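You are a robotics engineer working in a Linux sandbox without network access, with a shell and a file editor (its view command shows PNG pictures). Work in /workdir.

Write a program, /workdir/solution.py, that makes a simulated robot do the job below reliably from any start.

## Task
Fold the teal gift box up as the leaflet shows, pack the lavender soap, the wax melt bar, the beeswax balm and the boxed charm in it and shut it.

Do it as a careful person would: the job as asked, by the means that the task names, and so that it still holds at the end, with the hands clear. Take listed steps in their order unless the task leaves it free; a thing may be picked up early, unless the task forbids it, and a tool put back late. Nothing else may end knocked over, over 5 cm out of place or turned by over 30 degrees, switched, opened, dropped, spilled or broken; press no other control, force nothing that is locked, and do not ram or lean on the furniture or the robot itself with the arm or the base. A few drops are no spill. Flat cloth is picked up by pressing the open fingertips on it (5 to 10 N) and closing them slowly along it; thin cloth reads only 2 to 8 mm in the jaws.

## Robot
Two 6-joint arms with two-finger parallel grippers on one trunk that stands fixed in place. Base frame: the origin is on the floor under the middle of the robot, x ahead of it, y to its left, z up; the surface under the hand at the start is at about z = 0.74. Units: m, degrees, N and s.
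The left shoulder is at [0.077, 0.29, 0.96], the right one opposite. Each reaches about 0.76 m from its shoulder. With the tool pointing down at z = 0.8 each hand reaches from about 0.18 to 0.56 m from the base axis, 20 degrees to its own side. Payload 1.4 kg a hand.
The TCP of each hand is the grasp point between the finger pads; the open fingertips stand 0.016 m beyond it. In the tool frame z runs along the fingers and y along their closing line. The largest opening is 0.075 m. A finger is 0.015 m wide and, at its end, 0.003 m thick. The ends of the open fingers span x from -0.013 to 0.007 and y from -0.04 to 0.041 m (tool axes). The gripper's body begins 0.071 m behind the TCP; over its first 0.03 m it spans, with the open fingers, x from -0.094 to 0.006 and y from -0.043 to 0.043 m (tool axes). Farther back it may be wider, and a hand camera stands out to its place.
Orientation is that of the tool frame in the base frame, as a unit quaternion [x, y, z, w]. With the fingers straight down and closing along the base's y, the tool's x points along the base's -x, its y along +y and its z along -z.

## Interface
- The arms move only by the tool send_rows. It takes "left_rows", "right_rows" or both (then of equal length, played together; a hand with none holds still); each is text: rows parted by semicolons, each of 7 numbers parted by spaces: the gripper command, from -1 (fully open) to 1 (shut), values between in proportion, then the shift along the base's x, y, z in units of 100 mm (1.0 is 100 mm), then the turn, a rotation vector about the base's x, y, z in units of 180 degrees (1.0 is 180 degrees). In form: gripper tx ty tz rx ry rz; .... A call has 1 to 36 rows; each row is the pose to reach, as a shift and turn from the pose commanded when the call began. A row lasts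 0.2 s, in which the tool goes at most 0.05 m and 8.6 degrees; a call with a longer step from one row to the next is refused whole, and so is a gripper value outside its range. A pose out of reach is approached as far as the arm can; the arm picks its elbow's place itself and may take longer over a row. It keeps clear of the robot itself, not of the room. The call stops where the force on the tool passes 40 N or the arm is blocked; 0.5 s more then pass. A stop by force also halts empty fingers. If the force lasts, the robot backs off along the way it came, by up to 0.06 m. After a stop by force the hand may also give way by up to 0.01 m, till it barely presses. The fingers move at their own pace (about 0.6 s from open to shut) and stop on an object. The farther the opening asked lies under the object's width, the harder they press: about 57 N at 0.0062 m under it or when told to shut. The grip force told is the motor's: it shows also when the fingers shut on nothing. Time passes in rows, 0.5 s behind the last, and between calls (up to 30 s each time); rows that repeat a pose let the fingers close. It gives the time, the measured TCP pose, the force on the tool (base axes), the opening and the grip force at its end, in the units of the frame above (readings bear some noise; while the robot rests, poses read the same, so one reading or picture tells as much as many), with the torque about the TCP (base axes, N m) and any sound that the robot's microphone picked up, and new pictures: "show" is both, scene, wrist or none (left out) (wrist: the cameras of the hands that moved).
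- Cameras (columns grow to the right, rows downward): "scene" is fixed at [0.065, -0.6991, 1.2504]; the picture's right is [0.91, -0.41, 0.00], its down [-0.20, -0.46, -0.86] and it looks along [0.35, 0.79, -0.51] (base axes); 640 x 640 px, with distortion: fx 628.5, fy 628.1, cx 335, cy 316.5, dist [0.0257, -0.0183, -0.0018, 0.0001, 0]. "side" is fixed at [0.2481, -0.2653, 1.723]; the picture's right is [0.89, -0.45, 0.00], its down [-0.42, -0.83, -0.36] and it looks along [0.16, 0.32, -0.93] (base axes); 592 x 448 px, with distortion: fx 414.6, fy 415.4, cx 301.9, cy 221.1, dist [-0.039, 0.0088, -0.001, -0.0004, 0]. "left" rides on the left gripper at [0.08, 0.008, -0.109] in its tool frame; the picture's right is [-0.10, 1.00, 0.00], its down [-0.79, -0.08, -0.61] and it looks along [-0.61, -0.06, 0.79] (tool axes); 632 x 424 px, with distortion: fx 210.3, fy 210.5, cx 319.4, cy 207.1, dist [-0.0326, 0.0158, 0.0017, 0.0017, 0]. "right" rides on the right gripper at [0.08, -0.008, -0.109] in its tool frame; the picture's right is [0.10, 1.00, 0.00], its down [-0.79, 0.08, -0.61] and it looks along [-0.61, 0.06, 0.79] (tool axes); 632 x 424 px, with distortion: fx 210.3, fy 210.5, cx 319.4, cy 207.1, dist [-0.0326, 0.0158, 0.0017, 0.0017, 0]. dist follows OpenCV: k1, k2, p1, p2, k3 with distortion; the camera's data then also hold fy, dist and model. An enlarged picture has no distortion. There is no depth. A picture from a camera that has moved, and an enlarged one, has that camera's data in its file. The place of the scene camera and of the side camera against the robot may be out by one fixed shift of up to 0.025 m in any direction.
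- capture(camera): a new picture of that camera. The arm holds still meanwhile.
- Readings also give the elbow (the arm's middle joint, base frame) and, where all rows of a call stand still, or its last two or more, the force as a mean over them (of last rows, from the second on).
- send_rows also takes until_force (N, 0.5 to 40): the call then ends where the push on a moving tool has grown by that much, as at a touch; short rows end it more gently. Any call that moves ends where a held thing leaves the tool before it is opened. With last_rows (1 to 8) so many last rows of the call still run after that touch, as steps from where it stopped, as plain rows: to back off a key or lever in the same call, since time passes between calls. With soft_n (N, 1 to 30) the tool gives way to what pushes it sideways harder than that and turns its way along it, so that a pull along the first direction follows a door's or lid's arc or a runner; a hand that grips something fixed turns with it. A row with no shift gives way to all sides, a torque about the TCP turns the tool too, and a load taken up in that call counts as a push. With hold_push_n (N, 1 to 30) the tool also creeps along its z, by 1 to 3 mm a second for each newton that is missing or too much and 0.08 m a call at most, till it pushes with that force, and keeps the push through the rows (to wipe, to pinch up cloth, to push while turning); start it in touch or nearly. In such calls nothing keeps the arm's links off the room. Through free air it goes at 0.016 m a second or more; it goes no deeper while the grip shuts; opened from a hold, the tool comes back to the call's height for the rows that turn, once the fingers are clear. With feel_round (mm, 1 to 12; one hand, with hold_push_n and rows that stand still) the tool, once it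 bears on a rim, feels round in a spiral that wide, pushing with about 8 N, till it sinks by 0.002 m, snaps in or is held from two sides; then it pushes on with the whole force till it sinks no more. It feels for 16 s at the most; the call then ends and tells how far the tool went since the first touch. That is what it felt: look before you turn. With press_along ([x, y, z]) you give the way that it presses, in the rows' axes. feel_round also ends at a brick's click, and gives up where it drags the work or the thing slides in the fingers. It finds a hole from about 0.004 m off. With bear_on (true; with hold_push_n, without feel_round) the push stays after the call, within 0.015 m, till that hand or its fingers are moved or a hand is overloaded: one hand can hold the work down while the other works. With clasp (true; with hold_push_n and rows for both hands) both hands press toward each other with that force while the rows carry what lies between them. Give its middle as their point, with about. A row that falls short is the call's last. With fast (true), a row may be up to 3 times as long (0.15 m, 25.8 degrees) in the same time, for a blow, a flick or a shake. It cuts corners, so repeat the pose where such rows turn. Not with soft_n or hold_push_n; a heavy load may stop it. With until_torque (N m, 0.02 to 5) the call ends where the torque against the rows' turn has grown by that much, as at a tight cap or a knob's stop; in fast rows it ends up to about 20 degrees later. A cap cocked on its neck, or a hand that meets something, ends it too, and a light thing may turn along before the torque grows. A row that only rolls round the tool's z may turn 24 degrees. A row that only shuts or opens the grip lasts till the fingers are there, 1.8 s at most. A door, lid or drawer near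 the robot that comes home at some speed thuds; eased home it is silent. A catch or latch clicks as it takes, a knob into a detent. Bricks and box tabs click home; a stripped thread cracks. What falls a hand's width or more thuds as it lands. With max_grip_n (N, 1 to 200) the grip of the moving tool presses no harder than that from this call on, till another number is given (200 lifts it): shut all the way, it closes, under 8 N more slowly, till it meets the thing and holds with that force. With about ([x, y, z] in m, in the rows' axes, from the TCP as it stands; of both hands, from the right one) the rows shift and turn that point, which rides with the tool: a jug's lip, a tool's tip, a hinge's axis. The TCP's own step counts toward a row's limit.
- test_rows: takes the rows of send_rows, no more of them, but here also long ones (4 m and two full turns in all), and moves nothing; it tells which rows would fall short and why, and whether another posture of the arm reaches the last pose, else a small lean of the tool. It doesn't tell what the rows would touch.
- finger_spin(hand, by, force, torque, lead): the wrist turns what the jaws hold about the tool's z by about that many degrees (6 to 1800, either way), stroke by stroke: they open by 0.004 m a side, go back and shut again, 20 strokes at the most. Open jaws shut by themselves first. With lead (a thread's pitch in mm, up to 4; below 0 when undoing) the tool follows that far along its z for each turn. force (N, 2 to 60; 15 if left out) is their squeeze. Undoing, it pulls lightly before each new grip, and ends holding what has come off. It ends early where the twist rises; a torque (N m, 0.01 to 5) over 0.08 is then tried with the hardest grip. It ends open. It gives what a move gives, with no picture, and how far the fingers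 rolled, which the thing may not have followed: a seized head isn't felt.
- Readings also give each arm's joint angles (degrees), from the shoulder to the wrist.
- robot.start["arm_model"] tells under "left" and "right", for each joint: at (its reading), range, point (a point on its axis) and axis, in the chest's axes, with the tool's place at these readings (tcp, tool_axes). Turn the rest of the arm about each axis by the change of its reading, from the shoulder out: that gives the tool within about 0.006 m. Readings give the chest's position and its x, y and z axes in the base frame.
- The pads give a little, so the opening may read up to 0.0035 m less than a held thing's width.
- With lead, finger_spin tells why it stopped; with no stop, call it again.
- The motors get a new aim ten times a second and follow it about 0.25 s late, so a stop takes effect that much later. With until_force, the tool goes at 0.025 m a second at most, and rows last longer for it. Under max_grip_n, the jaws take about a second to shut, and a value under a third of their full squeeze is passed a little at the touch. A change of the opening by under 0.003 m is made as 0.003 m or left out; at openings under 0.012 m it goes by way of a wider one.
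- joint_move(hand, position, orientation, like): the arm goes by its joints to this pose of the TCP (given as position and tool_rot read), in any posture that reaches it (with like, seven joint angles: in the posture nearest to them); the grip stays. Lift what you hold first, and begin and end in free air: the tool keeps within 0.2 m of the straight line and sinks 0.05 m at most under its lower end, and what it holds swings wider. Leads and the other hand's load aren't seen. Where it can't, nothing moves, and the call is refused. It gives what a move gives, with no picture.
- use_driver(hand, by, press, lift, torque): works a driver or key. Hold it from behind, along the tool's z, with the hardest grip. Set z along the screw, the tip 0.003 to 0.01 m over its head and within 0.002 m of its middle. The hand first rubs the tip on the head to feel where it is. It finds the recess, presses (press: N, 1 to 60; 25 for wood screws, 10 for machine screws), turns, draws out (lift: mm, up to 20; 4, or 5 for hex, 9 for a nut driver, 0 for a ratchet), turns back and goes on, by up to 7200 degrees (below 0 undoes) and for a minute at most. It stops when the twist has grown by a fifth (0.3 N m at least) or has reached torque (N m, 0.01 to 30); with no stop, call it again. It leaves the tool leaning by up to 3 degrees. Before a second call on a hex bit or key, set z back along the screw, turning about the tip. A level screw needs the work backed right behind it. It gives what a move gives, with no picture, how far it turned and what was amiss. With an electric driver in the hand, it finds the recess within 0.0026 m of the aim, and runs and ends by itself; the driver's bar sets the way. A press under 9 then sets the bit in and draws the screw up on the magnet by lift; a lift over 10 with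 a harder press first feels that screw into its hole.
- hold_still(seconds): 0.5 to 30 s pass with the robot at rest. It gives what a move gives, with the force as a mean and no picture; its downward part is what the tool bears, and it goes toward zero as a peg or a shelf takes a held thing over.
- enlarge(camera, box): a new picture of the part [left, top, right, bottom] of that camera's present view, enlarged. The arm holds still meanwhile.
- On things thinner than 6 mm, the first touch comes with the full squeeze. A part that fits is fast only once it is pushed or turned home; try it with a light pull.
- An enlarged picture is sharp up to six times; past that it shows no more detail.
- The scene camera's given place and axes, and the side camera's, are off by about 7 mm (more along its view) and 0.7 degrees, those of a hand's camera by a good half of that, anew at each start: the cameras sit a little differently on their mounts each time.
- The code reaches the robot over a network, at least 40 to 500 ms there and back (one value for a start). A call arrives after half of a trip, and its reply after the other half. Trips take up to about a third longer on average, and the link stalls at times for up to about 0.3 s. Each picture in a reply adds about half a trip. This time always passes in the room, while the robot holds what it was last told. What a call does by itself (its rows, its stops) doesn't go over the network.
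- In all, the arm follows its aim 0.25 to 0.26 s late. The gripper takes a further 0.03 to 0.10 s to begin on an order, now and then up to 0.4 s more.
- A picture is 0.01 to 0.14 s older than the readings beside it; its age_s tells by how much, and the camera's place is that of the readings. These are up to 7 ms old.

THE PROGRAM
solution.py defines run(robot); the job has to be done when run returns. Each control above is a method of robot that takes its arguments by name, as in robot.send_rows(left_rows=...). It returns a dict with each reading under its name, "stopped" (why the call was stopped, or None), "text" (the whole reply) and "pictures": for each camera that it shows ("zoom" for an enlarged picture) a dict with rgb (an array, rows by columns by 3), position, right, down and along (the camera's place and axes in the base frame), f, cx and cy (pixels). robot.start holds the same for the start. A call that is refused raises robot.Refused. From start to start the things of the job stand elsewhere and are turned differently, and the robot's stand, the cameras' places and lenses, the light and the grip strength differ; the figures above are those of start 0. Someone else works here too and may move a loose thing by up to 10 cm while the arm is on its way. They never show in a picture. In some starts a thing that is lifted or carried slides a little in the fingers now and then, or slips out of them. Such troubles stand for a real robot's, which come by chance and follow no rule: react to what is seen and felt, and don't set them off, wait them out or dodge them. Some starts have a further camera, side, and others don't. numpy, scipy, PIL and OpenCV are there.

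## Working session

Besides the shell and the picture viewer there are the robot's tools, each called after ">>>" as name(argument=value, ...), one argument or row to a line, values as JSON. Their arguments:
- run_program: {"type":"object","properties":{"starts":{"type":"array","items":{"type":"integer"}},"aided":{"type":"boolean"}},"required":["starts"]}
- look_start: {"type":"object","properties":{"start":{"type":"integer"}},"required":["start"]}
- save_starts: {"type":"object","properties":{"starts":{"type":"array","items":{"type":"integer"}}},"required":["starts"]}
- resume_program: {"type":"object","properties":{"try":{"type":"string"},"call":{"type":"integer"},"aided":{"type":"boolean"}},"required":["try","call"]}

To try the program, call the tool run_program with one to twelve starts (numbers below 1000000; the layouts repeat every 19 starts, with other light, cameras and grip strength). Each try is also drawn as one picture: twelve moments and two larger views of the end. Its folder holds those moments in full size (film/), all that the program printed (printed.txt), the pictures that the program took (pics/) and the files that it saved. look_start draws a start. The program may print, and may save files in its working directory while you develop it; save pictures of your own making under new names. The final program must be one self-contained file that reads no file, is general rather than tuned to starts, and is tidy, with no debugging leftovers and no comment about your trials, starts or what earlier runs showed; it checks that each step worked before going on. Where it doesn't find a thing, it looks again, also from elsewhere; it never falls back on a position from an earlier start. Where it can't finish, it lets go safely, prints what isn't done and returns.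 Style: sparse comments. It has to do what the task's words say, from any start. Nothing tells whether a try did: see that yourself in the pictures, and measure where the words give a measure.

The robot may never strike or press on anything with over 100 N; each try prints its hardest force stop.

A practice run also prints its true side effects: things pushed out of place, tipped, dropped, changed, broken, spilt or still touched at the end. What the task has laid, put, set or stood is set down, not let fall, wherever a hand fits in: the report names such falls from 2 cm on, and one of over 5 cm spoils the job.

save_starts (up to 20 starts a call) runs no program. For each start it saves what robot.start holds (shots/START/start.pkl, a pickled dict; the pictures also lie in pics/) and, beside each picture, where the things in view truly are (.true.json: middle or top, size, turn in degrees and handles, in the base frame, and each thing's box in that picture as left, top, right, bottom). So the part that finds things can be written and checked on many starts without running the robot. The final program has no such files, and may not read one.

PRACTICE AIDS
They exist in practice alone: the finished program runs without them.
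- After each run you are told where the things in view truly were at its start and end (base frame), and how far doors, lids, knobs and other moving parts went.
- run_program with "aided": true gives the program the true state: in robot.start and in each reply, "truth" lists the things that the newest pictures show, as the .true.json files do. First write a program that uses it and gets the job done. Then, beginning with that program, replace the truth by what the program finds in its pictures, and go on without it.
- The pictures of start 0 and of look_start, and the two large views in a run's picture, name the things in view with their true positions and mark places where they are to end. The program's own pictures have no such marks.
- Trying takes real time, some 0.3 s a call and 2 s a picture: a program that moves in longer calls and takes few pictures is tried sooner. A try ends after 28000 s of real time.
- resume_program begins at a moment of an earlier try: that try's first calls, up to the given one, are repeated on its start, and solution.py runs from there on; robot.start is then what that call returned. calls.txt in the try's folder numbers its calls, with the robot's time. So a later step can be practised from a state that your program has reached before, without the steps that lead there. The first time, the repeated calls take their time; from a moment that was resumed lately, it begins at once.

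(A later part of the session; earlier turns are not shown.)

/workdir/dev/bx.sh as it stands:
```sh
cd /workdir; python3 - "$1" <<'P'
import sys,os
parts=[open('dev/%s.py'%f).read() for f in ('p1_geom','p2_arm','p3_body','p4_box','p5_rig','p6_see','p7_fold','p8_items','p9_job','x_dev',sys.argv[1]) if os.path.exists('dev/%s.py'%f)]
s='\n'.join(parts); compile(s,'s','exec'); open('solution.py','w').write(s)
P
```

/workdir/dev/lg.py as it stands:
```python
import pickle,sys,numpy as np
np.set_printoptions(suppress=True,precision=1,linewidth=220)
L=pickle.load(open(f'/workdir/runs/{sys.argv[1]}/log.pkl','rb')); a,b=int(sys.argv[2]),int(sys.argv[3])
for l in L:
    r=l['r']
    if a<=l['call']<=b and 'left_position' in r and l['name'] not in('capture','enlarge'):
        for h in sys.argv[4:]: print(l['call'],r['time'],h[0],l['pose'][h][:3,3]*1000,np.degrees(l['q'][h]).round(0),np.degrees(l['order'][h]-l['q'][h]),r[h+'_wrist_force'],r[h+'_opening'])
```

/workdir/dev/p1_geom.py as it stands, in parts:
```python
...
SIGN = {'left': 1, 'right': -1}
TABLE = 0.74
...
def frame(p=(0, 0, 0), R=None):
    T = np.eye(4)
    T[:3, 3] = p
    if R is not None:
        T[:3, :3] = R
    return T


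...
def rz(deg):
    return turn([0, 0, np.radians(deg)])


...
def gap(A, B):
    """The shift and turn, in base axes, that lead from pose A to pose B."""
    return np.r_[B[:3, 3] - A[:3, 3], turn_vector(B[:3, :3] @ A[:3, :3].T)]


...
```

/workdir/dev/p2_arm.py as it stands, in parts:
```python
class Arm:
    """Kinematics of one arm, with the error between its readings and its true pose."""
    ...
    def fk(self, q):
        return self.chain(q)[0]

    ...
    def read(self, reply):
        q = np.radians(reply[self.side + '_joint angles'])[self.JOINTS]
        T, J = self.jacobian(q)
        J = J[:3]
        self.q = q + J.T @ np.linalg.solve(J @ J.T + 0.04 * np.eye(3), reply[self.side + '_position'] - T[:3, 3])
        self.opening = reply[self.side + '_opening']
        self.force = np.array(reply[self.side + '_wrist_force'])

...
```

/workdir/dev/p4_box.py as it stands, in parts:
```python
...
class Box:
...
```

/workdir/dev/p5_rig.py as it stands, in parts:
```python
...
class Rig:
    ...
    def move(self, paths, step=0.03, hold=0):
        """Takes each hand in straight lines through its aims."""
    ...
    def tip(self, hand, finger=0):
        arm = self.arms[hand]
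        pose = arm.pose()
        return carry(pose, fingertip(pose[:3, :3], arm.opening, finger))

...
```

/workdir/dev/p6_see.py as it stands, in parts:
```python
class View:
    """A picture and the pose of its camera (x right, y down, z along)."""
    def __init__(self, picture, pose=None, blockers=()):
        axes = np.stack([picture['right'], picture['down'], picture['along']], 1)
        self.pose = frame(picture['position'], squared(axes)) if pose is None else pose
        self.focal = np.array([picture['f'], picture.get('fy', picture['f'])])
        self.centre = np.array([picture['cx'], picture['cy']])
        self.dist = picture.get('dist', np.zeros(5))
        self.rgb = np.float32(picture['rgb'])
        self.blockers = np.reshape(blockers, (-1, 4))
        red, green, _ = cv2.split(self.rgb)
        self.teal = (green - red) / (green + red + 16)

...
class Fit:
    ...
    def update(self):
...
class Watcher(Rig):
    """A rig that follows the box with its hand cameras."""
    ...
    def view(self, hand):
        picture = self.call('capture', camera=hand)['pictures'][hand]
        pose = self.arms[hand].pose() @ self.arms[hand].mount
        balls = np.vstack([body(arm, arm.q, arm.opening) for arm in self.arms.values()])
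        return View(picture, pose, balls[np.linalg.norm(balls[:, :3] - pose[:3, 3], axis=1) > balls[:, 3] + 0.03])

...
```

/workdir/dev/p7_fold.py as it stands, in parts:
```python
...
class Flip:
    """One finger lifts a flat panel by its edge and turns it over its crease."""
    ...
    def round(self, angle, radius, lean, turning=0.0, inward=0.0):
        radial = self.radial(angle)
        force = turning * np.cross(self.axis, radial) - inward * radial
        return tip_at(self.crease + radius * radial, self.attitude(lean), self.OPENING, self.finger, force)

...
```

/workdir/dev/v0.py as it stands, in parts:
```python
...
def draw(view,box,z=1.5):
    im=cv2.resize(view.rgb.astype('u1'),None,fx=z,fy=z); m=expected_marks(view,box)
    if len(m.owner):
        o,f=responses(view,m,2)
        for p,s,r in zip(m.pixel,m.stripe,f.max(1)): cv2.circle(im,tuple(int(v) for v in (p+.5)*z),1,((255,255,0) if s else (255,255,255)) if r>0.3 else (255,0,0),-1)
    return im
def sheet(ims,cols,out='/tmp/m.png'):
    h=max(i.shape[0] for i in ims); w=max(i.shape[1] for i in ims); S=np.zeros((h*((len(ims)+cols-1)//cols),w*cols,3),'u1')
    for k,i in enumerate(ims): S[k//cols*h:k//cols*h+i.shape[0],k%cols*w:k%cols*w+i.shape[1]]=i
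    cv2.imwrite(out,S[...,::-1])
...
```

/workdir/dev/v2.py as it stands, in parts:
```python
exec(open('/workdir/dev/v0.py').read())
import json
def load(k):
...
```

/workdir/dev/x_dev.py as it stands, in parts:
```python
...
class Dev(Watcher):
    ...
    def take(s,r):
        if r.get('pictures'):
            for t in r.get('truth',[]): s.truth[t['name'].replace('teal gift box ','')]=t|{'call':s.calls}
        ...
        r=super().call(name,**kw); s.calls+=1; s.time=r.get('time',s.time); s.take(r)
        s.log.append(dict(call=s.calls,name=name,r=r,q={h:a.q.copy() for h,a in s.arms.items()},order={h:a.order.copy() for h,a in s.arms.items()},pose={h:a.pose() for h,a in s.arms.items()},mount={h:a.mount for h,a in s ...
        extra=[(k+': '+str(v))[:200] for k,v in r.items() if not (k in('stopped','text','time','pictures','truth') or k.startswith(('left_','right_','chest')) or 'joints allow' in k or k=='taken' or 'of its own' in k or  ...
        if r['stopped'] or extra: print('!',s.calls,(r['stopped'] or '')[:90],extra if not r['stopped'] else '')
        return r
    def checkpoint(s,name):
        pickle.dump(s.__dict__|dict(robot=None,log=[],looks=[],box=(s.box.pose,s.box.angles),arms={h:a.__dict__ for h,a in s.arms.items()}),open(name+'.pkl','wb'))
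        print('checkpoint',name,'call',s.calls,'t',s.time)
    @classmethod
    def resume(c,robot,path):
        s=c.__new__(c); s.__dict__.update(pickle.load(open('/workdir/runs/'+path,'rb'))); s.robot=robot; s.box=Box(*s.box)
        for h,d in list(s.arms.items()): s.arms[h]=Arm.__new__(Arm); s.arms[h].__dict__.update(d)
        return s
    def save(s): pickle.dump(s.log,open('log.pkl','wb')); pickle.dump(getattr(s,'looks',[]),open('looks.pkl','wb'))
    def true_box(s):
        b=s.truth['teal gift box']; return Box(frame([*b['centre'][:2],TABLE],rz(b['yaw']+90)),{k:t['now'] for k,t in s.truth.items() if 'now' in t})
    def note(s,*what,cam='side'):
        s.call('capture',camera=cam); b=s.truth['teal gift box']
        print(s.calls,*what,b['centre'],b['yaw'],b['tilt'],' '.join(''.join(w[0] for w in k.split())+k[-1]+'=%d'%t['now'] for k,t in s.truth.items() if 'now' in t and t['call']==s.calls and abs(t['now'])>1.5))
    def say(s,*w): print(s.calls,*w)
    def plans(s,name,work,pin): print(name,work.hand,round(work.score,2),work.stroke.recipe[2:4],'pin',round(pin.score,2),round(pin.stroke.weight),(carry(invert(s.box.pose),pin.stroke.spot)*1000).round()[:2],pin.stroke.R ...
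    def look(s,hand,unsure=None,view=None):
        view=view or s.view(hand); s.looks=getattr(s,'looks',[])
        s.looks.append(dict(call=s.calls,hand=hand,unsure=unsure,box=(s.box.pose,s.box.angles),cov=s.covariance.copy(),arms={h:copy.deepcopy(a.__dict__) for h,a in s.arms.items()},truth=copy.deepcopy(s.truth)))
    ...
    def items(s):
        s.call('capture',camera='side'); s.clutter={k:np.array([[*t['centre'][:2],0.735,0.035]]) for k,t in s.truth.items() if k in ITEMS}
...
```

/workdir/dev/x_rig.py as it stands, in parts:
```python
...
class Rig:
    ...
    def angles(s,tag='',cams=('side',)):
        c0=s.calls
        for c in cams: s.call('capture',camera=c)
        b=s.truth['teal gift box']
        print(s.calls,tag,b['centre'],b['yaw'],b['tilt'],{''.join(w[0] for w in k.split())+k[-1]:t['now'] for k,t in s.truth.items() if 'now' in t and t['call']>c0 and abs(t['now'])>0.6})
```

>>> run_program(
  starts=[6,11],
  aided=true,
)

```text
start 6: the program crashed; ended at 208 s after 110 calls; force stops 0; side effects: gw box is still touched; picture: runs/032_start6/film.png
truly, at the start (base frame, m): teal gift box middle [0.386, -0.015, 0.741], turned -100.0 degrees; lavender soap middle [0.34, 0.211, 0.749], turned -44.0 degrees; teal gift box inside top [0.388, -0.015, 0.743], turned -100.0 degrees; wax melt bar middle [0.445, 0.23, 0.748], turned -3.0 degrees; beeswax balm middle [0.358, -0.214, 0.749], turned -13.0 degrees; boxed charm middle [0.567, -0.224, 0.748], turned -34.0 degrees; teal gift box right front ear middle [0.267, -0.11, 0.741], turned to -0.0 degrees (shut 90.0, open 0.0); teal gift box left front ear middle [0.305, 0.115, 0.741], turned to -0.0 degrees (shut 90.0, open 0.0); teal gift box right side middle [0.367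, -0.127, 0.741], turned to 0.0 degrees (shut 90.0, open 0.0); teal gift box left side middle [0.406, 0.098, 0.741], turned to 0.0 degrees (shut 90.0, open 0.0); teal gift box front wall middle [0.288, 0.002, 0.741], turned to -0.0 degrees (shut 90.0, open 0.0); teal gift box wall top middle [0.263, 0.006, 0.741], turned to -0.0 degrees (shut 90.0, open 0.0); teal gift box inner wall middle [0.238, 0.011, 0.741], turned to -0.0 degrees (shut 90.0, open 0.0); teal gift box right back ear middle [0.464, -0.144, 0.741], turned to 0.0 degrees (shut 90.0, open 0.0); teal gift box left back ear middle [0.503, 0.081, 0.741], turned to 0.0 degrees (shut 90.0, open 0.0); teal gift box back wall middle [0.484, -0.032, 0.741], turned to -0.0 degrees (shut 90.0, open 0.0)
truly, at the end (base frame, m): teal gift box middle [0.328, 0.005, 0.741], turned -89.0 degrees; lavender soap middle [0.34, 0.211, 0.749], turned -44.0 degrees; teal gift box inside top [0.33, 0.005, 0.743], turned -89.0 degrees; wax melt bar middle [0.445, 0.23, 0.748], turned -3.0 degrees; beeswax balm middle [0.328, -0.408, 0.749], turned -16.0 degrees; boxed charm middle [0.446, -0.42, 0.748], turned -36.0 degrees; teal gift box left front ear middle [0.225, 0.103, 0.763], turned to -0.8 degrees (shut 90.0, open 0.0); teal gift box right side middle [0.329, -0.105, 0.755], turned to 35.2 degrees (shut 90.0, open 0.0); teal gift box back wall middle [0.427, 0.006, 0.741], turned to 0.0 degrees (shut 90.0, open 0.0); teal gift box right back ear middle [0.428, -0.104, 0.755], turned to 1.2 degrees (shut 90.0, open 0.0); teal gift box left back ear middle [0.405, 0.08, 0.771], turned to 80.5 degrees (shut 90.0, open 0.0); teal gift box left side middle [0.327, 0.103, 0.763], turned to 71.9 degrees (shut 90.0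, open 0.0); teal gift box front wall middle [0.229, 0.004, 0.742], turned to 0.0 degrees (shut 90.0, open 0.0); teal gift box right front ear middle [0.227, -0.106, 0.754], turned to 0.0 degrees (shut 90.0, open 0.0); teal gift box wall top middle [0.203, 0.004, 0.742], turned to -0.0 degrees (shut 90.0, open 0.0); teal gift box inner wall middle [0.177, 0.004, 0.742], turned to -0.0 degrees (shut 90.0, open 0.0)
truly, parts that move: teal gift box right front ear turns from 90 (shut) to 0 (open) degrees: -0 at the start, -0 to -0 on the way, 0 at the end; teal gift box left front ear turns from 90 (shut) to 0 (open) degrees: -0 at the start, -5.5 to -0 on the way, -0.8 at the end; teal gift box right side turns from 90 (shut) to 0 (open) degrees: 0 at the start, 0 to 66.7 on the way, 35.2 at the end; teal gift box left side turns from 90 (shut) to 0 (open) degrees: 0 at the start, 0 to 137.1 on the way, 71.9 at the end; teal gift box front wall turns from 90 (shut) to 0 (open) degrees: -0 at the start, -0 to -0 on the way, 0 at the end; teal gift box wall top turns from 90 (shut) to 0 (open) degrees: -0 at the start, -0 to -0 on the way, -0 at the end; teal gift box inner wall turns from 90 (shut) to 0 (open) degrees: -0 at the start, -0 to -0 on the way, -0 at the end; teal gift box right back ear turns from 90 (shut) to 0 (open) degrees: 0 at the start, 0 to 1.2 on the way, 1.2 at the end
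0] 
23  look r 261/277 [16 -5  0] 
25  look r 169/179 [17 -4  0] 
checkpoint cal call 27 t 47.5
boxed charm 0.0363
beeswax balm 0.0455
left side left 1.0 (0, 1) pin 0.89 23 [  0. -15.] [ 0.1   0.14 -0.98]
46  look l 132/159 [20 -5  0] 
51   pry 6.4 16 [ 8.08 42.76 12.67] [ 1.7 14.3 -3.3]
52   pry 6.4 29 [ 7.4  39.67 22.12] [ 0.5 14.2 -0.3]
53   slip [-0.89 -3.75  1.57]
54  look l 143/179 [23 -5 -1] lse=9/10~1
59   top [0.   7.38]
62  look l 176/188 [22 -2  0] lse=80/80~1
62 haul left left side 1.0
65  look l 161/186 [21 -4 -1] 
67   grip 0.0023
71  look l 145/186 [20 -4 -1] 
right side right 1.0 (0, -1) pin 0.89 25 [ 0. 15.] [ 0.06 -0.16 -0.98]
76  look r 165/176 [17  0 -1] 
81   pry 6.4 13 [  0.64 -43.91  10.31] [ -1.4 -15.5  -3.8]
82   pry 6.4 26 [  0.54 -41.12  19.85] [ -1.6 -15.   -0.6]
83   pry 6.4 119 [17.78 29.13 52.66] [ 0.7  0.2 -1.8]
84   slip [-0.86  4.19  0.73]
85  look r 152/179 [18  0 -2] lse=72/80~3 rse=6/10~2
90   top [ 0. 12.]
93  look r 120/131 [17  0 -1] lse=72/80~3 rse=33/35~3
checkpoint sides call 93 t 172.8
left back ear left 0.89 (-60, array([-0.,  0.,  0.])) pin 0.88 14 [150. -40.] [ 0.16  0.26 -0.95]
98  look l 105/109 [16 -3 -1] 
102   top [-0.01  2.  ]
105  look l 133/145 [16 -2 -1] lber=81/80~1
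left front ear left 0.42 (-120, array([-0.,  0.,  0.])) pin 0.98 14 [ 25. -35.] [-0.07  0.16 -0.98]
! 110  ["left hand out of reach, approached as far as the arm can: row 12 (row 12: the arm would meet the robot's body; short by 0.012 m and 4.0 degrees)"]
Traceback (most recent call last):
  File "solution.py", line 1333, in run
    for sd in SIDES: fold_ear(g,sd,'back',118); fold_ear(g,sd,'front',105)
                                                ~~~~~~~~^^^^^^^^^^^^^^^^^^
  File "solution.py", line 1257, in fold_ear
    swing_in(rig, work.hand, begin(rig, work, pin), 3)
                             ~~~~~^^^^^^^^^^^^^^^^
  File "solution.py", line 1219, in begin
    rig.travel(work.hand, work.stroke.keys()[0], hold=2)
    ~~~~~~~~~~^^^^^^^^^^^^^^^^^^^^^^^^^^^^^^^^^^^^^^^^^^
  File "solution.py", line 491, in travel
    self.send({hand: rows + rows[-1:] * hold})
    ~~~~~~~~~^^^^^^^^^^^^^^^^^^^^^^^^^^^^^^^^^
  File "solution.py", line 388, in send
    raise Trouble('a hand fell short')
<run_path>.Trouble: a hand fell short

start 11: the program crashed; ended at 272 s after 145 calls; force stops 0; side effects: gw box is still touched; picture: runs/032_start11/film.png
truly, at the start (base frame, m): teal gift box middle [0.321, -0.014, 0.741], turned -98.0 degrees; lavender soap middle [0.537, 0.291, 0.749], turned 97.0 degrees; teal gift box inside top [0.323, -0.014, 0.743], turned -98.0 degrees; wax melt bar middle [0.45, 0.259, 0.748], turned 10.0 degrees; beeswax balm middle [0.235, -0.243, 0.749], turned 24.0 degrees; boxed charm middle [0.4, -0.397, 0.748], turned -47.0 degrees; teal gift box right side middle [0.305, -0.127, 0.741], turned to 0.0 degrees (shut 90.0, open 0.0); teal gift box left side middle [0.337, 0.099, 0.741], turned to 0.0 degrees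 (shut 90.0, open 0.0); teal gift box left front ear middle [0.236, 0.113, 0.741], turned to -0.0 degrees (shut 90.0, open 0.0); teal gift box right back ear middle [0.403, -0.141, 0.741], turned to 0.0 degrees (shut 90.0, open 0.0); teal gift box right front ear middle [0.204, -0.113, 0.741], turned to -0.0 degrees (shut 90.0, open 0.0); teal gift box left back ear middle [0.435, 0.085, 0.741], turned to 0.0 degrees (shut 90.0, open 0.0); teal gift box front wall middle [0.223, 0.0, 0.741], turned to -0.0 degrees (shut 90.0, open 0.0); teal gift box wall top middle [0.197, 0.004, 0.741], turned to -0.0 degrees (shut 90.0, open 0.0); teal gift box back wall middle [0.419, -0.028, 0.741], turned to -0.0 degrees (shut 90.0, open 0.0); teal gift box inner wall middle [0.172, 0.007, 0.741], turned to -0.0 degrees (shut 90.0, open 0.0)
truly, at the end (base frame, m): teal gift box middle [0.344, 0.001, 0.741], turned -90.0 degrees; lavender soap middle [0.537, 0.291, 0.749], turned 97.0 degrees; teal gift box inside top [0.346, 0.001, 0.743], turned -90.0 degrees; wax melt bar middle [0.45, 0.259, 0.748], turned 10.0 degrees; beeswax balm middle [0.333, -0.411, 0.749], turned 23.0 degrees; boxed charm middle [0.456, -0.416, 0.748], turned -46.0 degrees; teal gift box right front ear middle [0.242, -0.096, 0.763], turned to -0.5 degrees (shut 90.0, open 0.0); teal gift box left back ear middle [0.419, 0.073, 0.769], turned to 87.3 degrees (shut 90.0, open 0.0); teal gift box left side middle [0.345, 0.098, 0.763], turned to 76.0 degrees (shut 90.0, open 0.0); teal gift box back wall middle [0.444, 0.0, 0.742], turned to 0.0 degrees (shut 90.0, open 0.0); teal gift box left front ear middle [0.264, 0.071, 0.77], turned to 75.4 degrees (shut 90.0, open 0.0); teal gift box right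 back ear middle [0.419, -0.073, 0.77], turned to 84.9 degrees (shut 90.0, open 0.0); teal gift box right side middle [0.344, -0.097, 0.763], turned to 74.6 degrees (shut 90.0, open 0.0); teal gift box front wall middle [0.245, 0.001, 0.742], turned to 0.0 degrees (shut 90.0, open 0.0); teal gift box wall top middle [0.219, 0.001, 0.742], turned to 0.0 degrees (shut 90.0, open 0.0); teal gift box inner wall middle [0.194, 0.002, 0.742], turned to 0.0 degrees (shut 90.0, open 0.0)
truly, parts that move: teal gift box right side turns from 90 (shut) to 0 (open) degrees: 0 at the start, 0 to 139.9 on the way, 74.6 at the end; teal gift box left side turns from 90 (shut) to 0 (open) degrees: 0 at the start, 0 to 136.5 on the way, 76 at the end; teal gift box left front ear turns from 90 (shut) to 0 (open) degrees: -0 at the start, -4.2 to 133.3 on the way, 75.4 at the end; teal gift box right back ear turns from 90 (shut) to 0 (open) degrees: 0 at the start, -11.3 to 149.8 on the way, 84.9 at the end; teal gift box right front ear turns from 90 (shut) to 0 (open) degrees: -0 at the start, -11.3 to -0 on the way, -0.5 at the end; teal gift box left back ear turns from 90 (shut) to 0 (open) degrees: 0 at the start, -4.2 to 153.5 on the way, 87.3 at the end; teal gift box front wall turns from 90 (shut) to 0 (open) degrees: -0 at the start, -0.1 to -0 on the way, 0 at the end; teal gift box wall top turns from 90 (shut) to 0 (open) degrees: -0 at the start, -0 to -0 on the way, 0 at the end
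.0 (0, -1) pin 0.89 25 [-0. 15.] [ 0.06 -0.16 -0.98]
76  look r 126/141 [ 4 -2 -1] 
81   pry 6.4 14 [ -0.21 -43.33  10.55] [ -2.  -16.6  -3.5]
82   pry 6.4 24 [ -0.31 -41.52  18.35] [  0.  -16.1  -1. ]
83   pry 6.4 117 [15.4  24.22 48.33] [ 0.4  0.7 -1.1]
84   slip [0.41 4.44 1.41]
85  look r 141/177 [ 4 -1 -2] lse=74/78~3 rse=4/9~2
91   pry 6.4 22 [ -0.84 -40.28  16.22] [ -2.7 -16.1  -0.1]
92   pry 6.4 79 [-0.6  -7.4  39.37] [-2.2 -5.4 -3.7]
93   slip [-0.99  4.95  1.53]
94  look r 142/175 [ 5  0 -2] lse=71/78~3 rse=23/28~1
99   top [0.   8.75]
102  look r 176/182 [ 3 -4 -2] lse=71/78~3 rse=81/81~1
checkpoint sides call 102 t 179.6
left back ear left 0.92 (-75, array([-0.,  0.,  0.])) pin 0.88 14 [150. -40.] [ 0.15  0.26 -0.95]
107  look l 118/121 [ 1 -4 -1] 
111   top [-0.01  2.  ]
114  look l 139/150 [ 1  0 -1] lber=86/87~1
left front ear left 0.65 (-120, array([ 7.2 , -6.94, -0.  ])) pin 0.92 14 [ 25. -35.] [-0.25  0.21 -0.95]
120  look l 156/164 [ 2 -5 -1] 
124   top [-0.01  2.  ]
127  look l 180/193 [ 3 -3 -1] lfer=75/75~1
right back ear right 0.92 (-75, array([-0., -0.,  0.])) pin 0.89 14 [150.  40.] [ 0.13 -0.26 -0.96]
133  look r 118/120 [ 2 -1 -1] 
137   top [-0.  2.]
140  look r 138/146 [ 1 -3 -1] rber=84/85~1
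right front ear right 0.45 (-120, array([-0., -0.,  0.])) pin 0.98 14 [25. 35.] [-0.08 -0.15 -0.98]
! 145  ["right hand out of reach, approached as far as the arm can: row 13 (row 13: the arm would meet the robot's body; short by 0.004 m and 1.0 degrees)"]
Traceback (most recent call last):
  File "solution.py", line 1333, in run
    for sd in SIDES: fold_ear(g,sd,'back',118); fold_ear(g,sd,'front',105)
                                                ~~~~~~~~^^^^^^^^^^^^^^^^^^
  File "solution.py", line 1257, in fold_ear
    swing_in(rig, work.hand, begin(rig, work, pin), 3)
                             ~~~~~^^^^^^^^^^^^^^^^
  File "solution.py", line 1219, in begin
    rig.travel(work.hand, work.stroke.keys()[0], hold=2)
    ~~~~~~~~~~^^^^^^^^^^^^^^^^^^^^^^^^^^^^^^^^^^^^^^^^^^
  File "solution.py", line 491, in travel
    self.send({hand: rows + rows[-1:] * hold})
    ~~~~~~~~~^^^^^^^^^^^^^^^^^^^^^^^^^^^^^^^^^
  File "solution.py", line 388, in send
    raise Trouble('a hand fell short')
<run_path>.Trouble: a hand fell short
```

```bash
cd /workdir; python3 dev/lg.py 032_start6 80 91 right; python3 dev/lg.py 032_start6 53 59 left; head -14 runs/032_start6/printed.txt | tr '\n' ';'; head -14 runs/032_start11/printed.txt | tr '\n' ';'; grep -h "^look" runs/027_start*/printed.txt
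```

```text
80 148.2 r [ 346.4 -116.3  761.6] [ 27.  30. 123.  16.  83.  28.] [  2.8   1.   -2.6  -9.1 -10.7   3.8] [-2.0, -14.9, 3.3] 0.031
81 149.7 r [ 346.9 -114.3  772. ] [ 27.  28. 122.  18.  83.  28.] [  3.5  -2.9  -3.7  -9.1 -12.1   4.9] [-1.4, -15.5, -3.8] 0.0314
82 151.1 r [ 346.7 -111.4  781.5] [ 28.  27. 121.  21.  83.  28.] [  3.3  -2.2  -3.2  -8.9 -11.3   5. ] [-1.6, -15.0, -0.6] 0.0314
83 152.6 r [362.4 -46.3 816.3] [ 31.  25. 118.  15.  75.  33.] [-0.  -0.7 -0.7 -0.2 -1.   0.5] [0.7, 0.2, -1.8] 0.03
84 156.3 r [ 342.  -145.2  765.1] [ 15.  28. 131.   8.  66.  21.] [-0.3  1.   0.4 -1.7 -2.6 -0.9] [1.0, 0.3, 2.0] 0.03
86 159.5 r [344.5 -92.1 795.5] [ 24.  25. 127.  11.  70.  30.] [ 1.7  1.1 -1.8 -2.4 -3.6  2.5] [-2.6, -9.2, 2.6] 0.0304
87 160.7 r [343.4 -83.8 783.9] [ 27.  27. 125.  11.  73.  32.] [ 2.   0.9 -1.7 -4.1 -4.6  2.7] [-1.5, -9.1, 3.0] 0.0307
88 162.0 r [340.2 -77.6 769.3] [ 28.  30. 125.   9.  75.  34.] [ 2.3  0.9 -1.6 -4.4 -4.6  3. ] [-0.9, -9.9, 2.7] 0.0307
89 162.8 r [339.3 -76.6 766.9] [ 29.  30. 125.   9.  75.  34.] [ 2.2  0.8 -1.6 -4.7 -5.4  2.8] [-0.1, -10.3, 2.7] 0.0307
90 167.4 r [339.4 -75.8 766.6] [ 29.  31. 125.   9.  75.  34.] [ 2.1  0.7 -1.5 -4.6 -5.4  2.8] [-1.4, -10.2, 3.6] 0.0307
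91 169.9 r [ 350.  -117.2  832.5] [ 19.  18. 127.  18.  67.  25.] [-0.  -0.9 -1.   1.5 -0.8 -0.3] [0.4, -0.2, -1.6] 0.03
53 99.3 l [432.2 125.1 767.5] [14. 45. 97. 32. 63. 11.] [-0.4  1.4  0.3 -0.8 -2.5 -1.2] [-0.3, 0.2, 1.8] 0.0304
55 102.5 l [425.1  73.7 795.2] [21. 43. 94. 35. 67. 17.] [ 2.  -0.  -0.8 -2.8 -4.2  2.7] [-1.1, 6.0, 0.5] 0.031
56 103.8 l [421.6  56.4 794.6] [23. 44. 93. 33. 67. 20.] [ 1.7  2.1 -0.9 -2.9 -3.1  1.8] [-4.4, 7.0, 5.3] 0.0307
57 105.1 l [419.   42.4 787.5] [25. 45. 93. 32. 66. 22.] [ 1.5  2.6 -0.4 -2.7 -1.3  1.2] [-3.0, 6.0, 7.1] 0.0307
58 105.9 l [419.   42.1 787.1] [25. 45. 93. 31. 66. 22.] [ 1.6  2.6 -0.4 -2.7 -1.4  0.9] [-2.3, 6.1, 7.9] 0.0307
59 110.6 l [419.   41.7 786.7] [25. 45. 93. 31. 67. 22.] [ 1.5  2.6 -0.3 -2.7 -1.4  0.9] [-1.9, 6.4, 6.8] 0.0307
3  look l 248/260 [12 -4  0] ;4  look r 259/261 [12 -4  0] ;8  look l 188/199 [14 -1 -1] ;10  look l 160/180 [16 -6 -1] ;12  look l 244/264 [15 -5 -1] ;14  look l 136/137 [15 -5 -1] ;18  look r 147/179 [19 -2  0] ;21  look r 163/177 [17 -5  0] ;23  look r 261/277 [16 -5  0] ;25  look r 169/179 [17 -4  0] ;checkpoint cal call 27 t 47.5;boxed charm 0.0363;beeswax balm 0.0455;left side left 1.0 (0, 1) pin 0.89 23 [  0. -15.] [ 0.1   0.14 -0.98];3  look l 202/209 [ 5 -5 -2] ;4  look r 211/220 [ 4 -5 -2] ;8  look l 185/196 [  5 -10  -1] ;10  look l 158/176 [ 2 -6 -1] ;12  look l 249/272 [ 2 -4 -1] ;14  look l 134/137 [ 2 -4 -1] ;18  look r 137/181 [ 2 -4 -1] ;21  look r 148/160 [ 3 -3 -1] ;23  look r 230/246 [ 2 -3 -1] ;25  look r 171/178 [ 2 -3 -1] ;checkpoint cal call 27 t 45.9;boxed charm 0.0357;beeswax balm 0.0464;left side left 1.0 (0, 1) pin 0.89 25 [  0. -15.] [ 0.1   0.14 -0.98];look left 181 0.12 [ 6.6 -6.2  9.5] [-1.8 -3.6  2.4]
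look left 171 0.18 [-0.1  0.1 -2.9] [-0.6  0.5 -0.3]
look left 100 0.14 [-0.9 -0.5 -1.3] [-0.2  0.  -0.1]
look right 157 0.1 [8.2 4.4 9.2] [-0.7 -3.1 -0.8]
look right 88 0.12 [-1.8  1.2  0.1] [ 0.7  0.3 -0.1]
look right 93 0.15 [ 1.3  0.5 -0.1] [-0.2 -0.1  0.3]
look left 180 0.13 [  2.3 -14.6  16.8] [-4.2 -5.3 -2. ]
look left 211 0.15 [ 2.   6.9 -3.3] [-1.  -1.2  0.4]
look left 170 0.11 [-3.1 -2.  -3.5] [ 0.4  0.3 -0. ]
look right 187 0.11 [ 5.3  8.3 14.1] [ 3.4 -3.4 -0. ]
look right 190 0.11 [ 0.6 -3.9 -3. ] [ 0.7 -0.2  0.2]
look right 160 0.09 [-2.3  1.9 -1.8] [-0.4 -0.  -0. ]
```

```bash
cd /workdir; cat >> dev/v0.py <<'E'
def replay(run):
    L={l['call']:l for l in pickle.load(open(f'/workdir/runs/{run}/log.pkl','rb'))}
    for k in pickle.load(open(f'/workdir/runs/{run}/looks.pkl','rb')):
        g=Watcher.__new__(Watcher); g.arms={}; g.clutter={}
        for h,d in k['arms'].items(): g.arms[h]=Arm.__new__(Arm); g.arms[h].__dict__.update(d)
        g.box=Box(*k['box']); g.covariance=k['cov']; r=L[k['call']]['r']; g.call=lambda *a,**kw:r
        yield k,g,r
def exact_box(T,call):
    P=[];Q=[]; b=T['teal gift box']; ang={n:t['now'] for n,t in T.items() if 'now' in t}
    return Box(frame([*b['centre'][:2],TABLE],rz(b['yaw']+90)),ang)
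E
cat > dev/v4.py <<'E'
exec(open('/workdir/dev/v0.py').read())
import sys
ims=[]; want=[int(a) for a in sys.argv[2:]]
for k,g,r in replay(sys.argv[1]):
    if k['call'] in want:
        print(k['call'],[x for x in r if x.startswith('left')][:3])
        try: f=g.look(k['hand'],k['unsure']); v=f.view
        except Trouble: v=g.view(k['hand']); print('lost')
        print({n:round(a) for n,a in g.box.angles.items() if a},np.degrees(g.arms[k['hand']].local)); ims.append(draw(v,g.box,2 if len(want)<3 else 1))
sheet(ims,1 if len(want)<3 else 2)
E
python3 dev/v4.py 032_start6 85 18
```

```text
18 []
{} [-0.05 -0.04  0.    0.26 -0.21 -0.13]
85 []
{'left side': 72, 'right side': 6} [ 0.01 -0.06 -0.06 -0.18 -0.64 -0.01]
```

View /tmp/m.png

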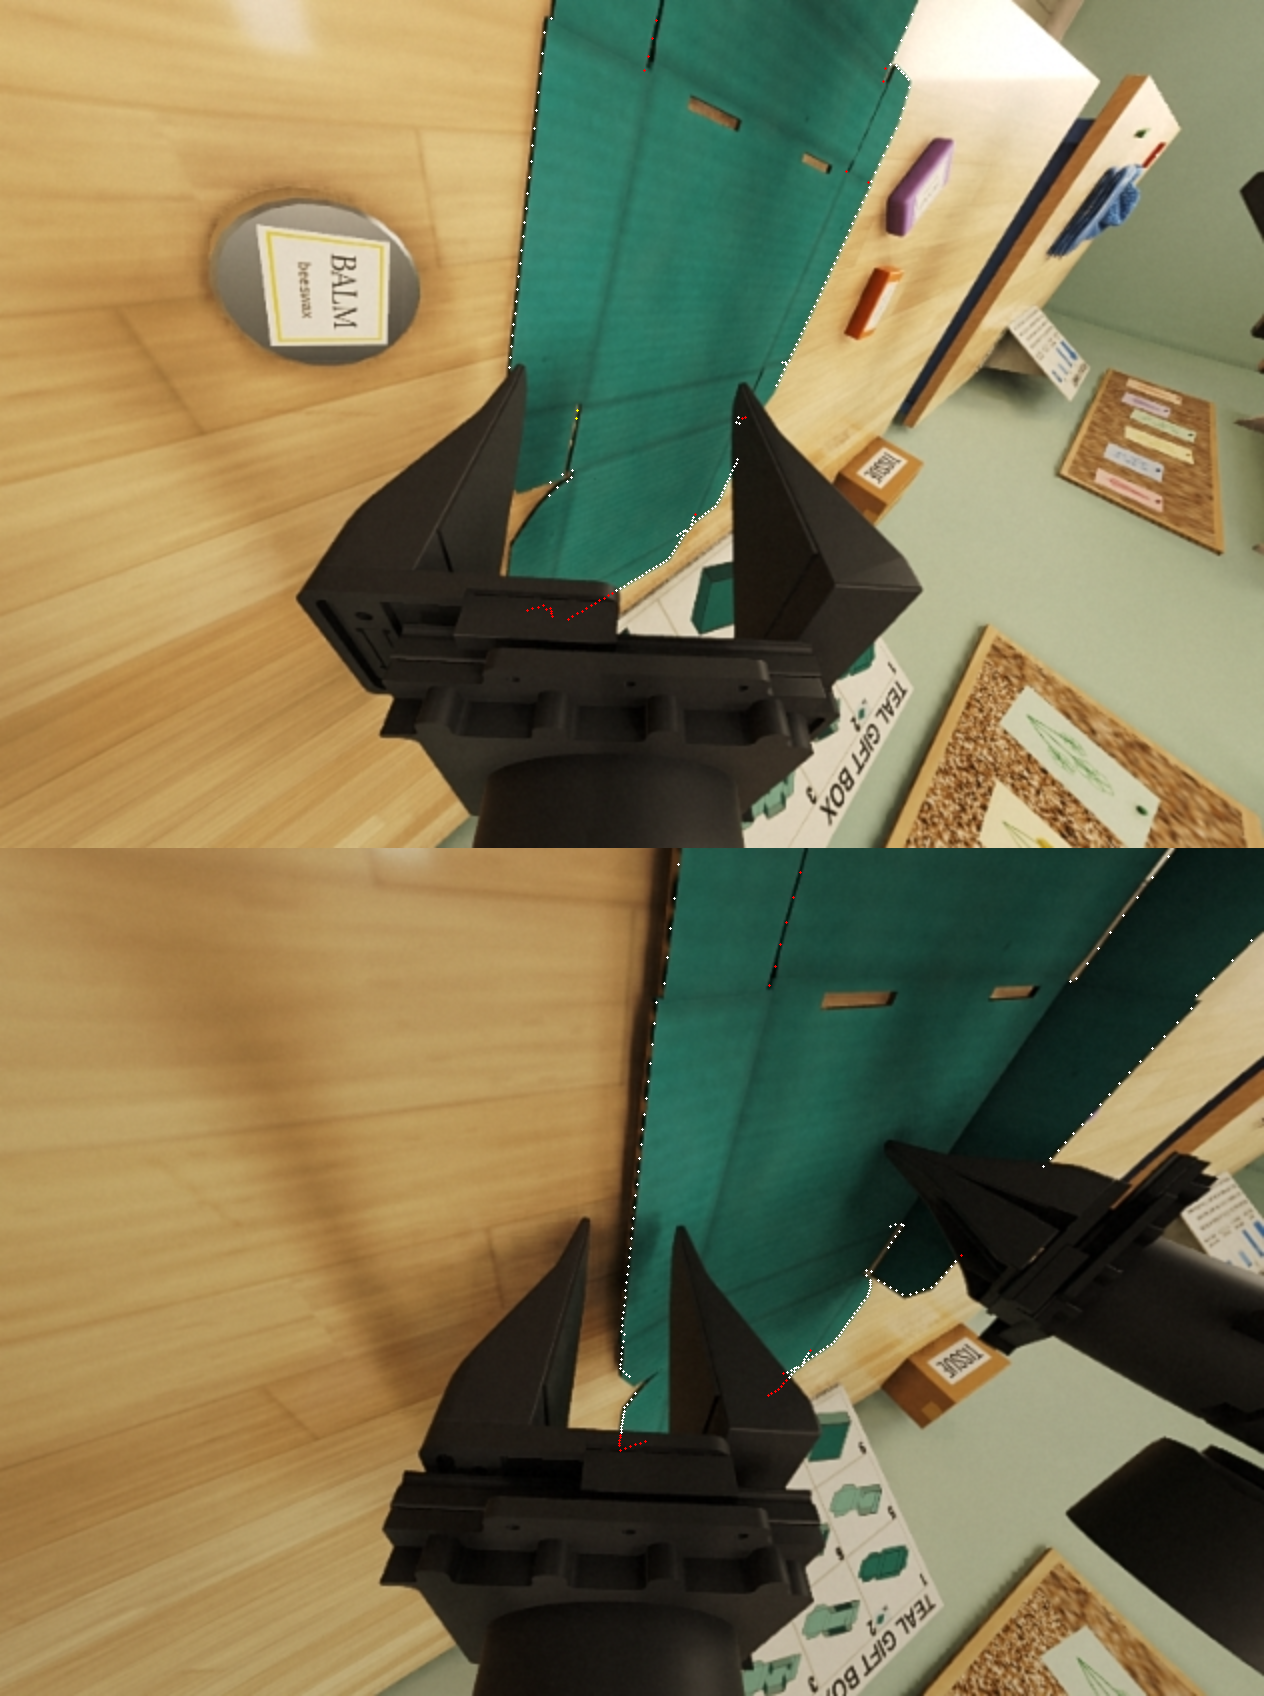

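```bash
cd /workdir; python3 - <<'E'
p='/workdir/dev/x_dev.py'; s=open(p).read()
s=s.replace("    def save(s):","""    @classmethod
    def at(c,robot,run,call):
        k=next(k for k in pickle.load(open(f'/workdir/runs/{run}/looks.pkl','rb')) if k['call']==call)
        s=c.__new__(c); s.__dict__.update(robot=robot,calls=call,log=[],truth=k['truth'],time=0,clutter={},box=Box(*k['box']),covariance=k['cov'],arms={})
        s.__dict__.update(k.get('more',{}))
        for h,d in k['arms'].items(): s.arms[h]=Arm.__new__(Arm); s.arms[h].__dict__.update(d)
        return s
    def save(s):""")
open(p,'w').write(s)
E
cat > dev/e11.py <<'E'
def run(robot):
    g=Dev.at(robot,'032_start6',85); h='right'
    try:
        g.look(h,{'right side':range(0,50,2)}); flip=Flip(g.box,'right side',135,0,-1,8); angle=g.box.angles['right side']
        edge, radius = flip.length, flip.length - 0.007; force = 0.195 / radius
        reach, up = edge * np.cos(np.radians(angle)), max(0.001, edge * np.sin(np.radians(angle)) - 0.0086)
        for k,aim in enumerate([flip.aim(reach + 0.005, up, 30), flip.aim(reach - 0.006, up, 30, -3 * flip.out)] + [flip.round(a - 3, radius, 30, force, 3) for a in np.arange(angle + 5, 101, 10)]):
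            g.move({h:[aim]},step=0.02); t=g.tip(h,-1)-flip.crease; g.note(k,round(t@flip.out*1000,1),round(t[2]*1000,1),g.arms[h].force,cam=h)
    finally: g.save()
E
sh dev/bx.sh e11; python3 - <<'E'
exec(open('/workdir/dev/v0.py').read())
for run in ('032_start6','032_start11'):
  out=[]
  for k,g,r in replay(run):
    a=g.arms[k['hand']]; P=View(r['pictures'][k['hand']]).pose; m0=frame([0.0804,0.0077*SIGN[k['hand']],-0.1098],a.mount[:3,:3]); e=gap(a.fk(a.q)@m0,P); out.append((k['call'],round(np.linalg.norm(e[:3])*1000,1),round(np.degrees(np.linalg.norm(e[3:])),1)))
  print(' '.join('%d:%.1f/%.1f'%o for o in out))
print(r['pictures'][k['hand']]['position'],r['pictures'][k['hand']]['right'],list(r))
E
```

```text
3:1.6/0.1 4:1.5/0.1 8:1.3/0.1 10:1.6/0.0 12:1.5/0.1 14:1.7/0.0 18:1.8/0.1 21:1.9/0.1 23:1.8/0.0 25:1.2/0.0 46:1.6/0.1 54:1.6/1.1 62:1.3/0.1 65:1.4/0.0 71:1.7/0.1 76:0.9/0.1 85:2.6/1.2 93:1.6/0.1 98:2.0/0.1 105:1.6/0.0
3:1.4/0.1 4:0.9/0.0 8:1.5/0.1 10:1.1/0.0 12:1.3/0.1 14:1.5/0.0 18:1.3/0.1 21:1.1/0.1 23:1.5/0.1 25:0.9/0.1 46:1.2/0.0 55:0.8/0.8 62:1.2/0.1 65:1.2/0.1 71:1.4/0.1 76:1.4/0.1 85:1.4/0.8 94:0.7/0.6 102:1.2/0.0 107:1.4/0.1 114:1.7/0.1 120:1.3/0.1 127:1.6/0.1 133:1.2/0.1 140:1.4/0.0
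[ 0.42 -0.01  0.94] [0.93 0.36 0.02] ['stopped', 'text', 'taken', 'truth', 'pictures']
```

>>> resume_program(
  try="032_start6",
  call=85,
  aided=true,
)

```text
start 6: the program ran to its end; ended at 169 s after 23 calls; force stops 0; side effects: gw box is still touched; gw box right side is still touched; picture: runs/033_start6/film.png
truly, at the start (base frame, m): teal gift box middle [0.386, -0.015, 0.741], turned -100.0 degrees; lavender soap middle [0.34, 0.211, 0.749], turned -44.0 degrees; teal gift box inside top [0.388, -0.015, 0.743], turned -100.0 degrees; wax melt bar middle [0.445, 0.23, 0.748], turned -3.0 degrees; beeswax balm middle [0.358, -0.214, 0.749], turned -13.0 degrees; boxed charm middle [0.567, -0.224, 0.748], turned -34.0 degrees; teal gift box right front ear middle [0.267, -0.11, 0.741], turned to -0.0 degrees (shut 90.0, open 0.0); teal gift box left front ear middle [0.305, 0.115, 0.741], turned to -0.0 degrees (shut 90.0, open 0.0); teal gift box right side middle [0.367, -0.127, 0.741], turned to 0.0 degrees (shut 90.0, open 0.0); teal gift box left side middle [0.406, 0.098, 0.741], turned to 0.0 degrees (shut 90.0, open 0.0); teal gift box front wall middle [0.288, 0.002, 0.741], turned to -0.0 degrees (shut 90.0, open 0.0); teal gift box wall top middle [0.263, 0.006, 0.741], turned to -0.0 degrees (shut 90.0, open 0.0); teal gift box inner wall middle [0.238, 0.011, 0.741], turned to -0.0 degrees (shut 90.0, open 0.0); teal gift box right back ear middle [0.464, -0.144, 0.741], turned to 0.0 degrees (shut 90.0, open 0.0); teal gift box left back ear middle [0.503, 0.081, 0.741], turned to 0.0 degrees (shut 90.0, open 0.0); teal gift box back wall middle [0.484, -0.032, 0.741], turned to -0.0 degrees (shut 90.0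, open 0.0)
truly, at the end (base frame, m): teal gift box middle [0.328, 0.005, 0.741], turned -89.0 degrees; lavender soap middle [0.34, 0.211, 0.749], turned -44.0 degrees; teal gift box inside top [0.33, 0.005, 0.743], turned -89.0 degrees; wax melt bar middle [0.445, 0.23, 0.748], turned -3.0 degrees; beeswax balm middle [0.328, -0.408, 0.749], turned -16.0 degrees; boxed charm middle [0.446, -0.42, 0.748], turned -36.0 degrees; teal gift box right side middle [0.329, -0.097, 0.762], turned to 63.9 degrees (shut 90.0, open 0.0); teal gift box left side middle [0.327, 0.1, 0.764], turned to 79.5 degrees (shut 90.0, open 0.0); teal gift box front wall middle [0.229, 0.004, 0.742], turned to 0.0 degrees (shut 90.0, open 0.0); teal gift box right back ear middle [0.428, -0.095, 0.762], turned to 1.2 degrees (shut 90.0, open 0.0); teal gift box right front ear middle [0.227, -0.097, 0.762], turned to 0.0 degrees (shut 90.0, open 0.0); teal gift box back wall middle [0.427, 0.006, 0.741], turned to 0.0 degrees (shut 90.0, open 0.0); teal gift box wall top middle [0.203, 0.004, 0.742], turned to -0.0 degrees (shut 90.0, open 0.0); teal gift box left front ear middle [0.225, 0.1, 0.764], turned to -0.8 degrees (shut 90.0, open 0.0); teal gift box left back ear middle [0.426, 0.102, 0.763], turned to -0.8 degrees (shut 90.0, open 0.0); teal gift box inner wall middle [0.177, 0.003, 0.742], turned to -0.0 degrees (shut 90.0, open 0.0)
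truly, parts that move: teal gift box right front ear turns from 90 (shut) to 0 (open) degrees: -0 at the start, -0 to -0 on the way, 0 at the end; teal gift box left front ear turns from 90 (shut) to 0 (open) degrees: -0 at the start, -5.5 to -0 on the way, -0.8 at the end; teal gift box right side turns from 90 (shut) to 0 (open) degrees: 0 at the start, 0 to 63.9 on the way, 63.9 at the end; teal gift box left side turns from 90 (shut) to 0 (open) degrees: 0 at the start, 0 to 137.1 on the way, 79.5 at the end; teal gift box front wall turns from 90 (shut) to 0 (open) degrees: -0 at the start, -0 to -0 on the way, 0 at the end; teal gift box wall top turns from 90 (shut) to 0 (open) degrees: -0 at the start, -0 to -0 on the way, -0 at the end; teal gift box inner wall turns from 90 (shut) to 0 (open) degrees: -0 at the start, -0 to -0 on the way, -0 at the end; teal gift box right back ear turns from 90 (shut) to 0 (open) degrees: 0 at the start, 0 to 1.2 on the way, 1.2 at the end
86  look r 150/176 [19  0 -2] lse=73/80~3 rse=7/10~2
88 0 53.6 4.6 [-0.4 -5.  10.3] [0.328, 0.005, 0.741] -89.0 0 rse=9 lse=79
90 1 52.1 4.6 [ -3.2 -12.2  13.8] [0.328, 0.005, 0.741] -89.0 0 rse=9 lse=79
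92 2 38.6 9.2 [-0.3 -5.3 -2.3] [0.328, 0.005, 0.741] -89.0 0 rse=12 lse=79
94 3 37.0 15.5 [-1.  -5.3 -1.9] [0.328, 0.005, 0.741] -89.0 0 rse=18 lse=79
96 4 34.9 20.8 [-1.  -6.6 -3.2] [0.328, 0.005, 0.741] -89.0 0 rse=26 lse=79
98 5 33.1 24.2 [-0.5 -6.9 -3.3] [0.328, 0.005, 0.741] -89.0 0 rse=30 lse=79
100 6 32.1 25.7 [ 0.  -7.8 -2.2] [0.328, 0.005, 0.741] -89.0 0 rse=32 lse=79
102 7 29.5 29.3 [-0.2 -8.7 -2.1] [0.328, 0.005, 0.741] -89.0 0 rse=38 lse=79
104 8 26.1 31.0 [ 0.3 -9.3 -1.6] [0.328, 0.005, 0.741] -89.0 0 rse=47 lse=79
106 9 15.6 34.8 [ 0.  -4.8 -1.3] [0.328, 0.005, 0.741] -89.0 0 rse=59 lse=79
108 10 10.8 33.9 [-1.1 -6.9  1.1] [0.328, 0.005, 0.741] -89.0 0 rse=63 lse=79
```

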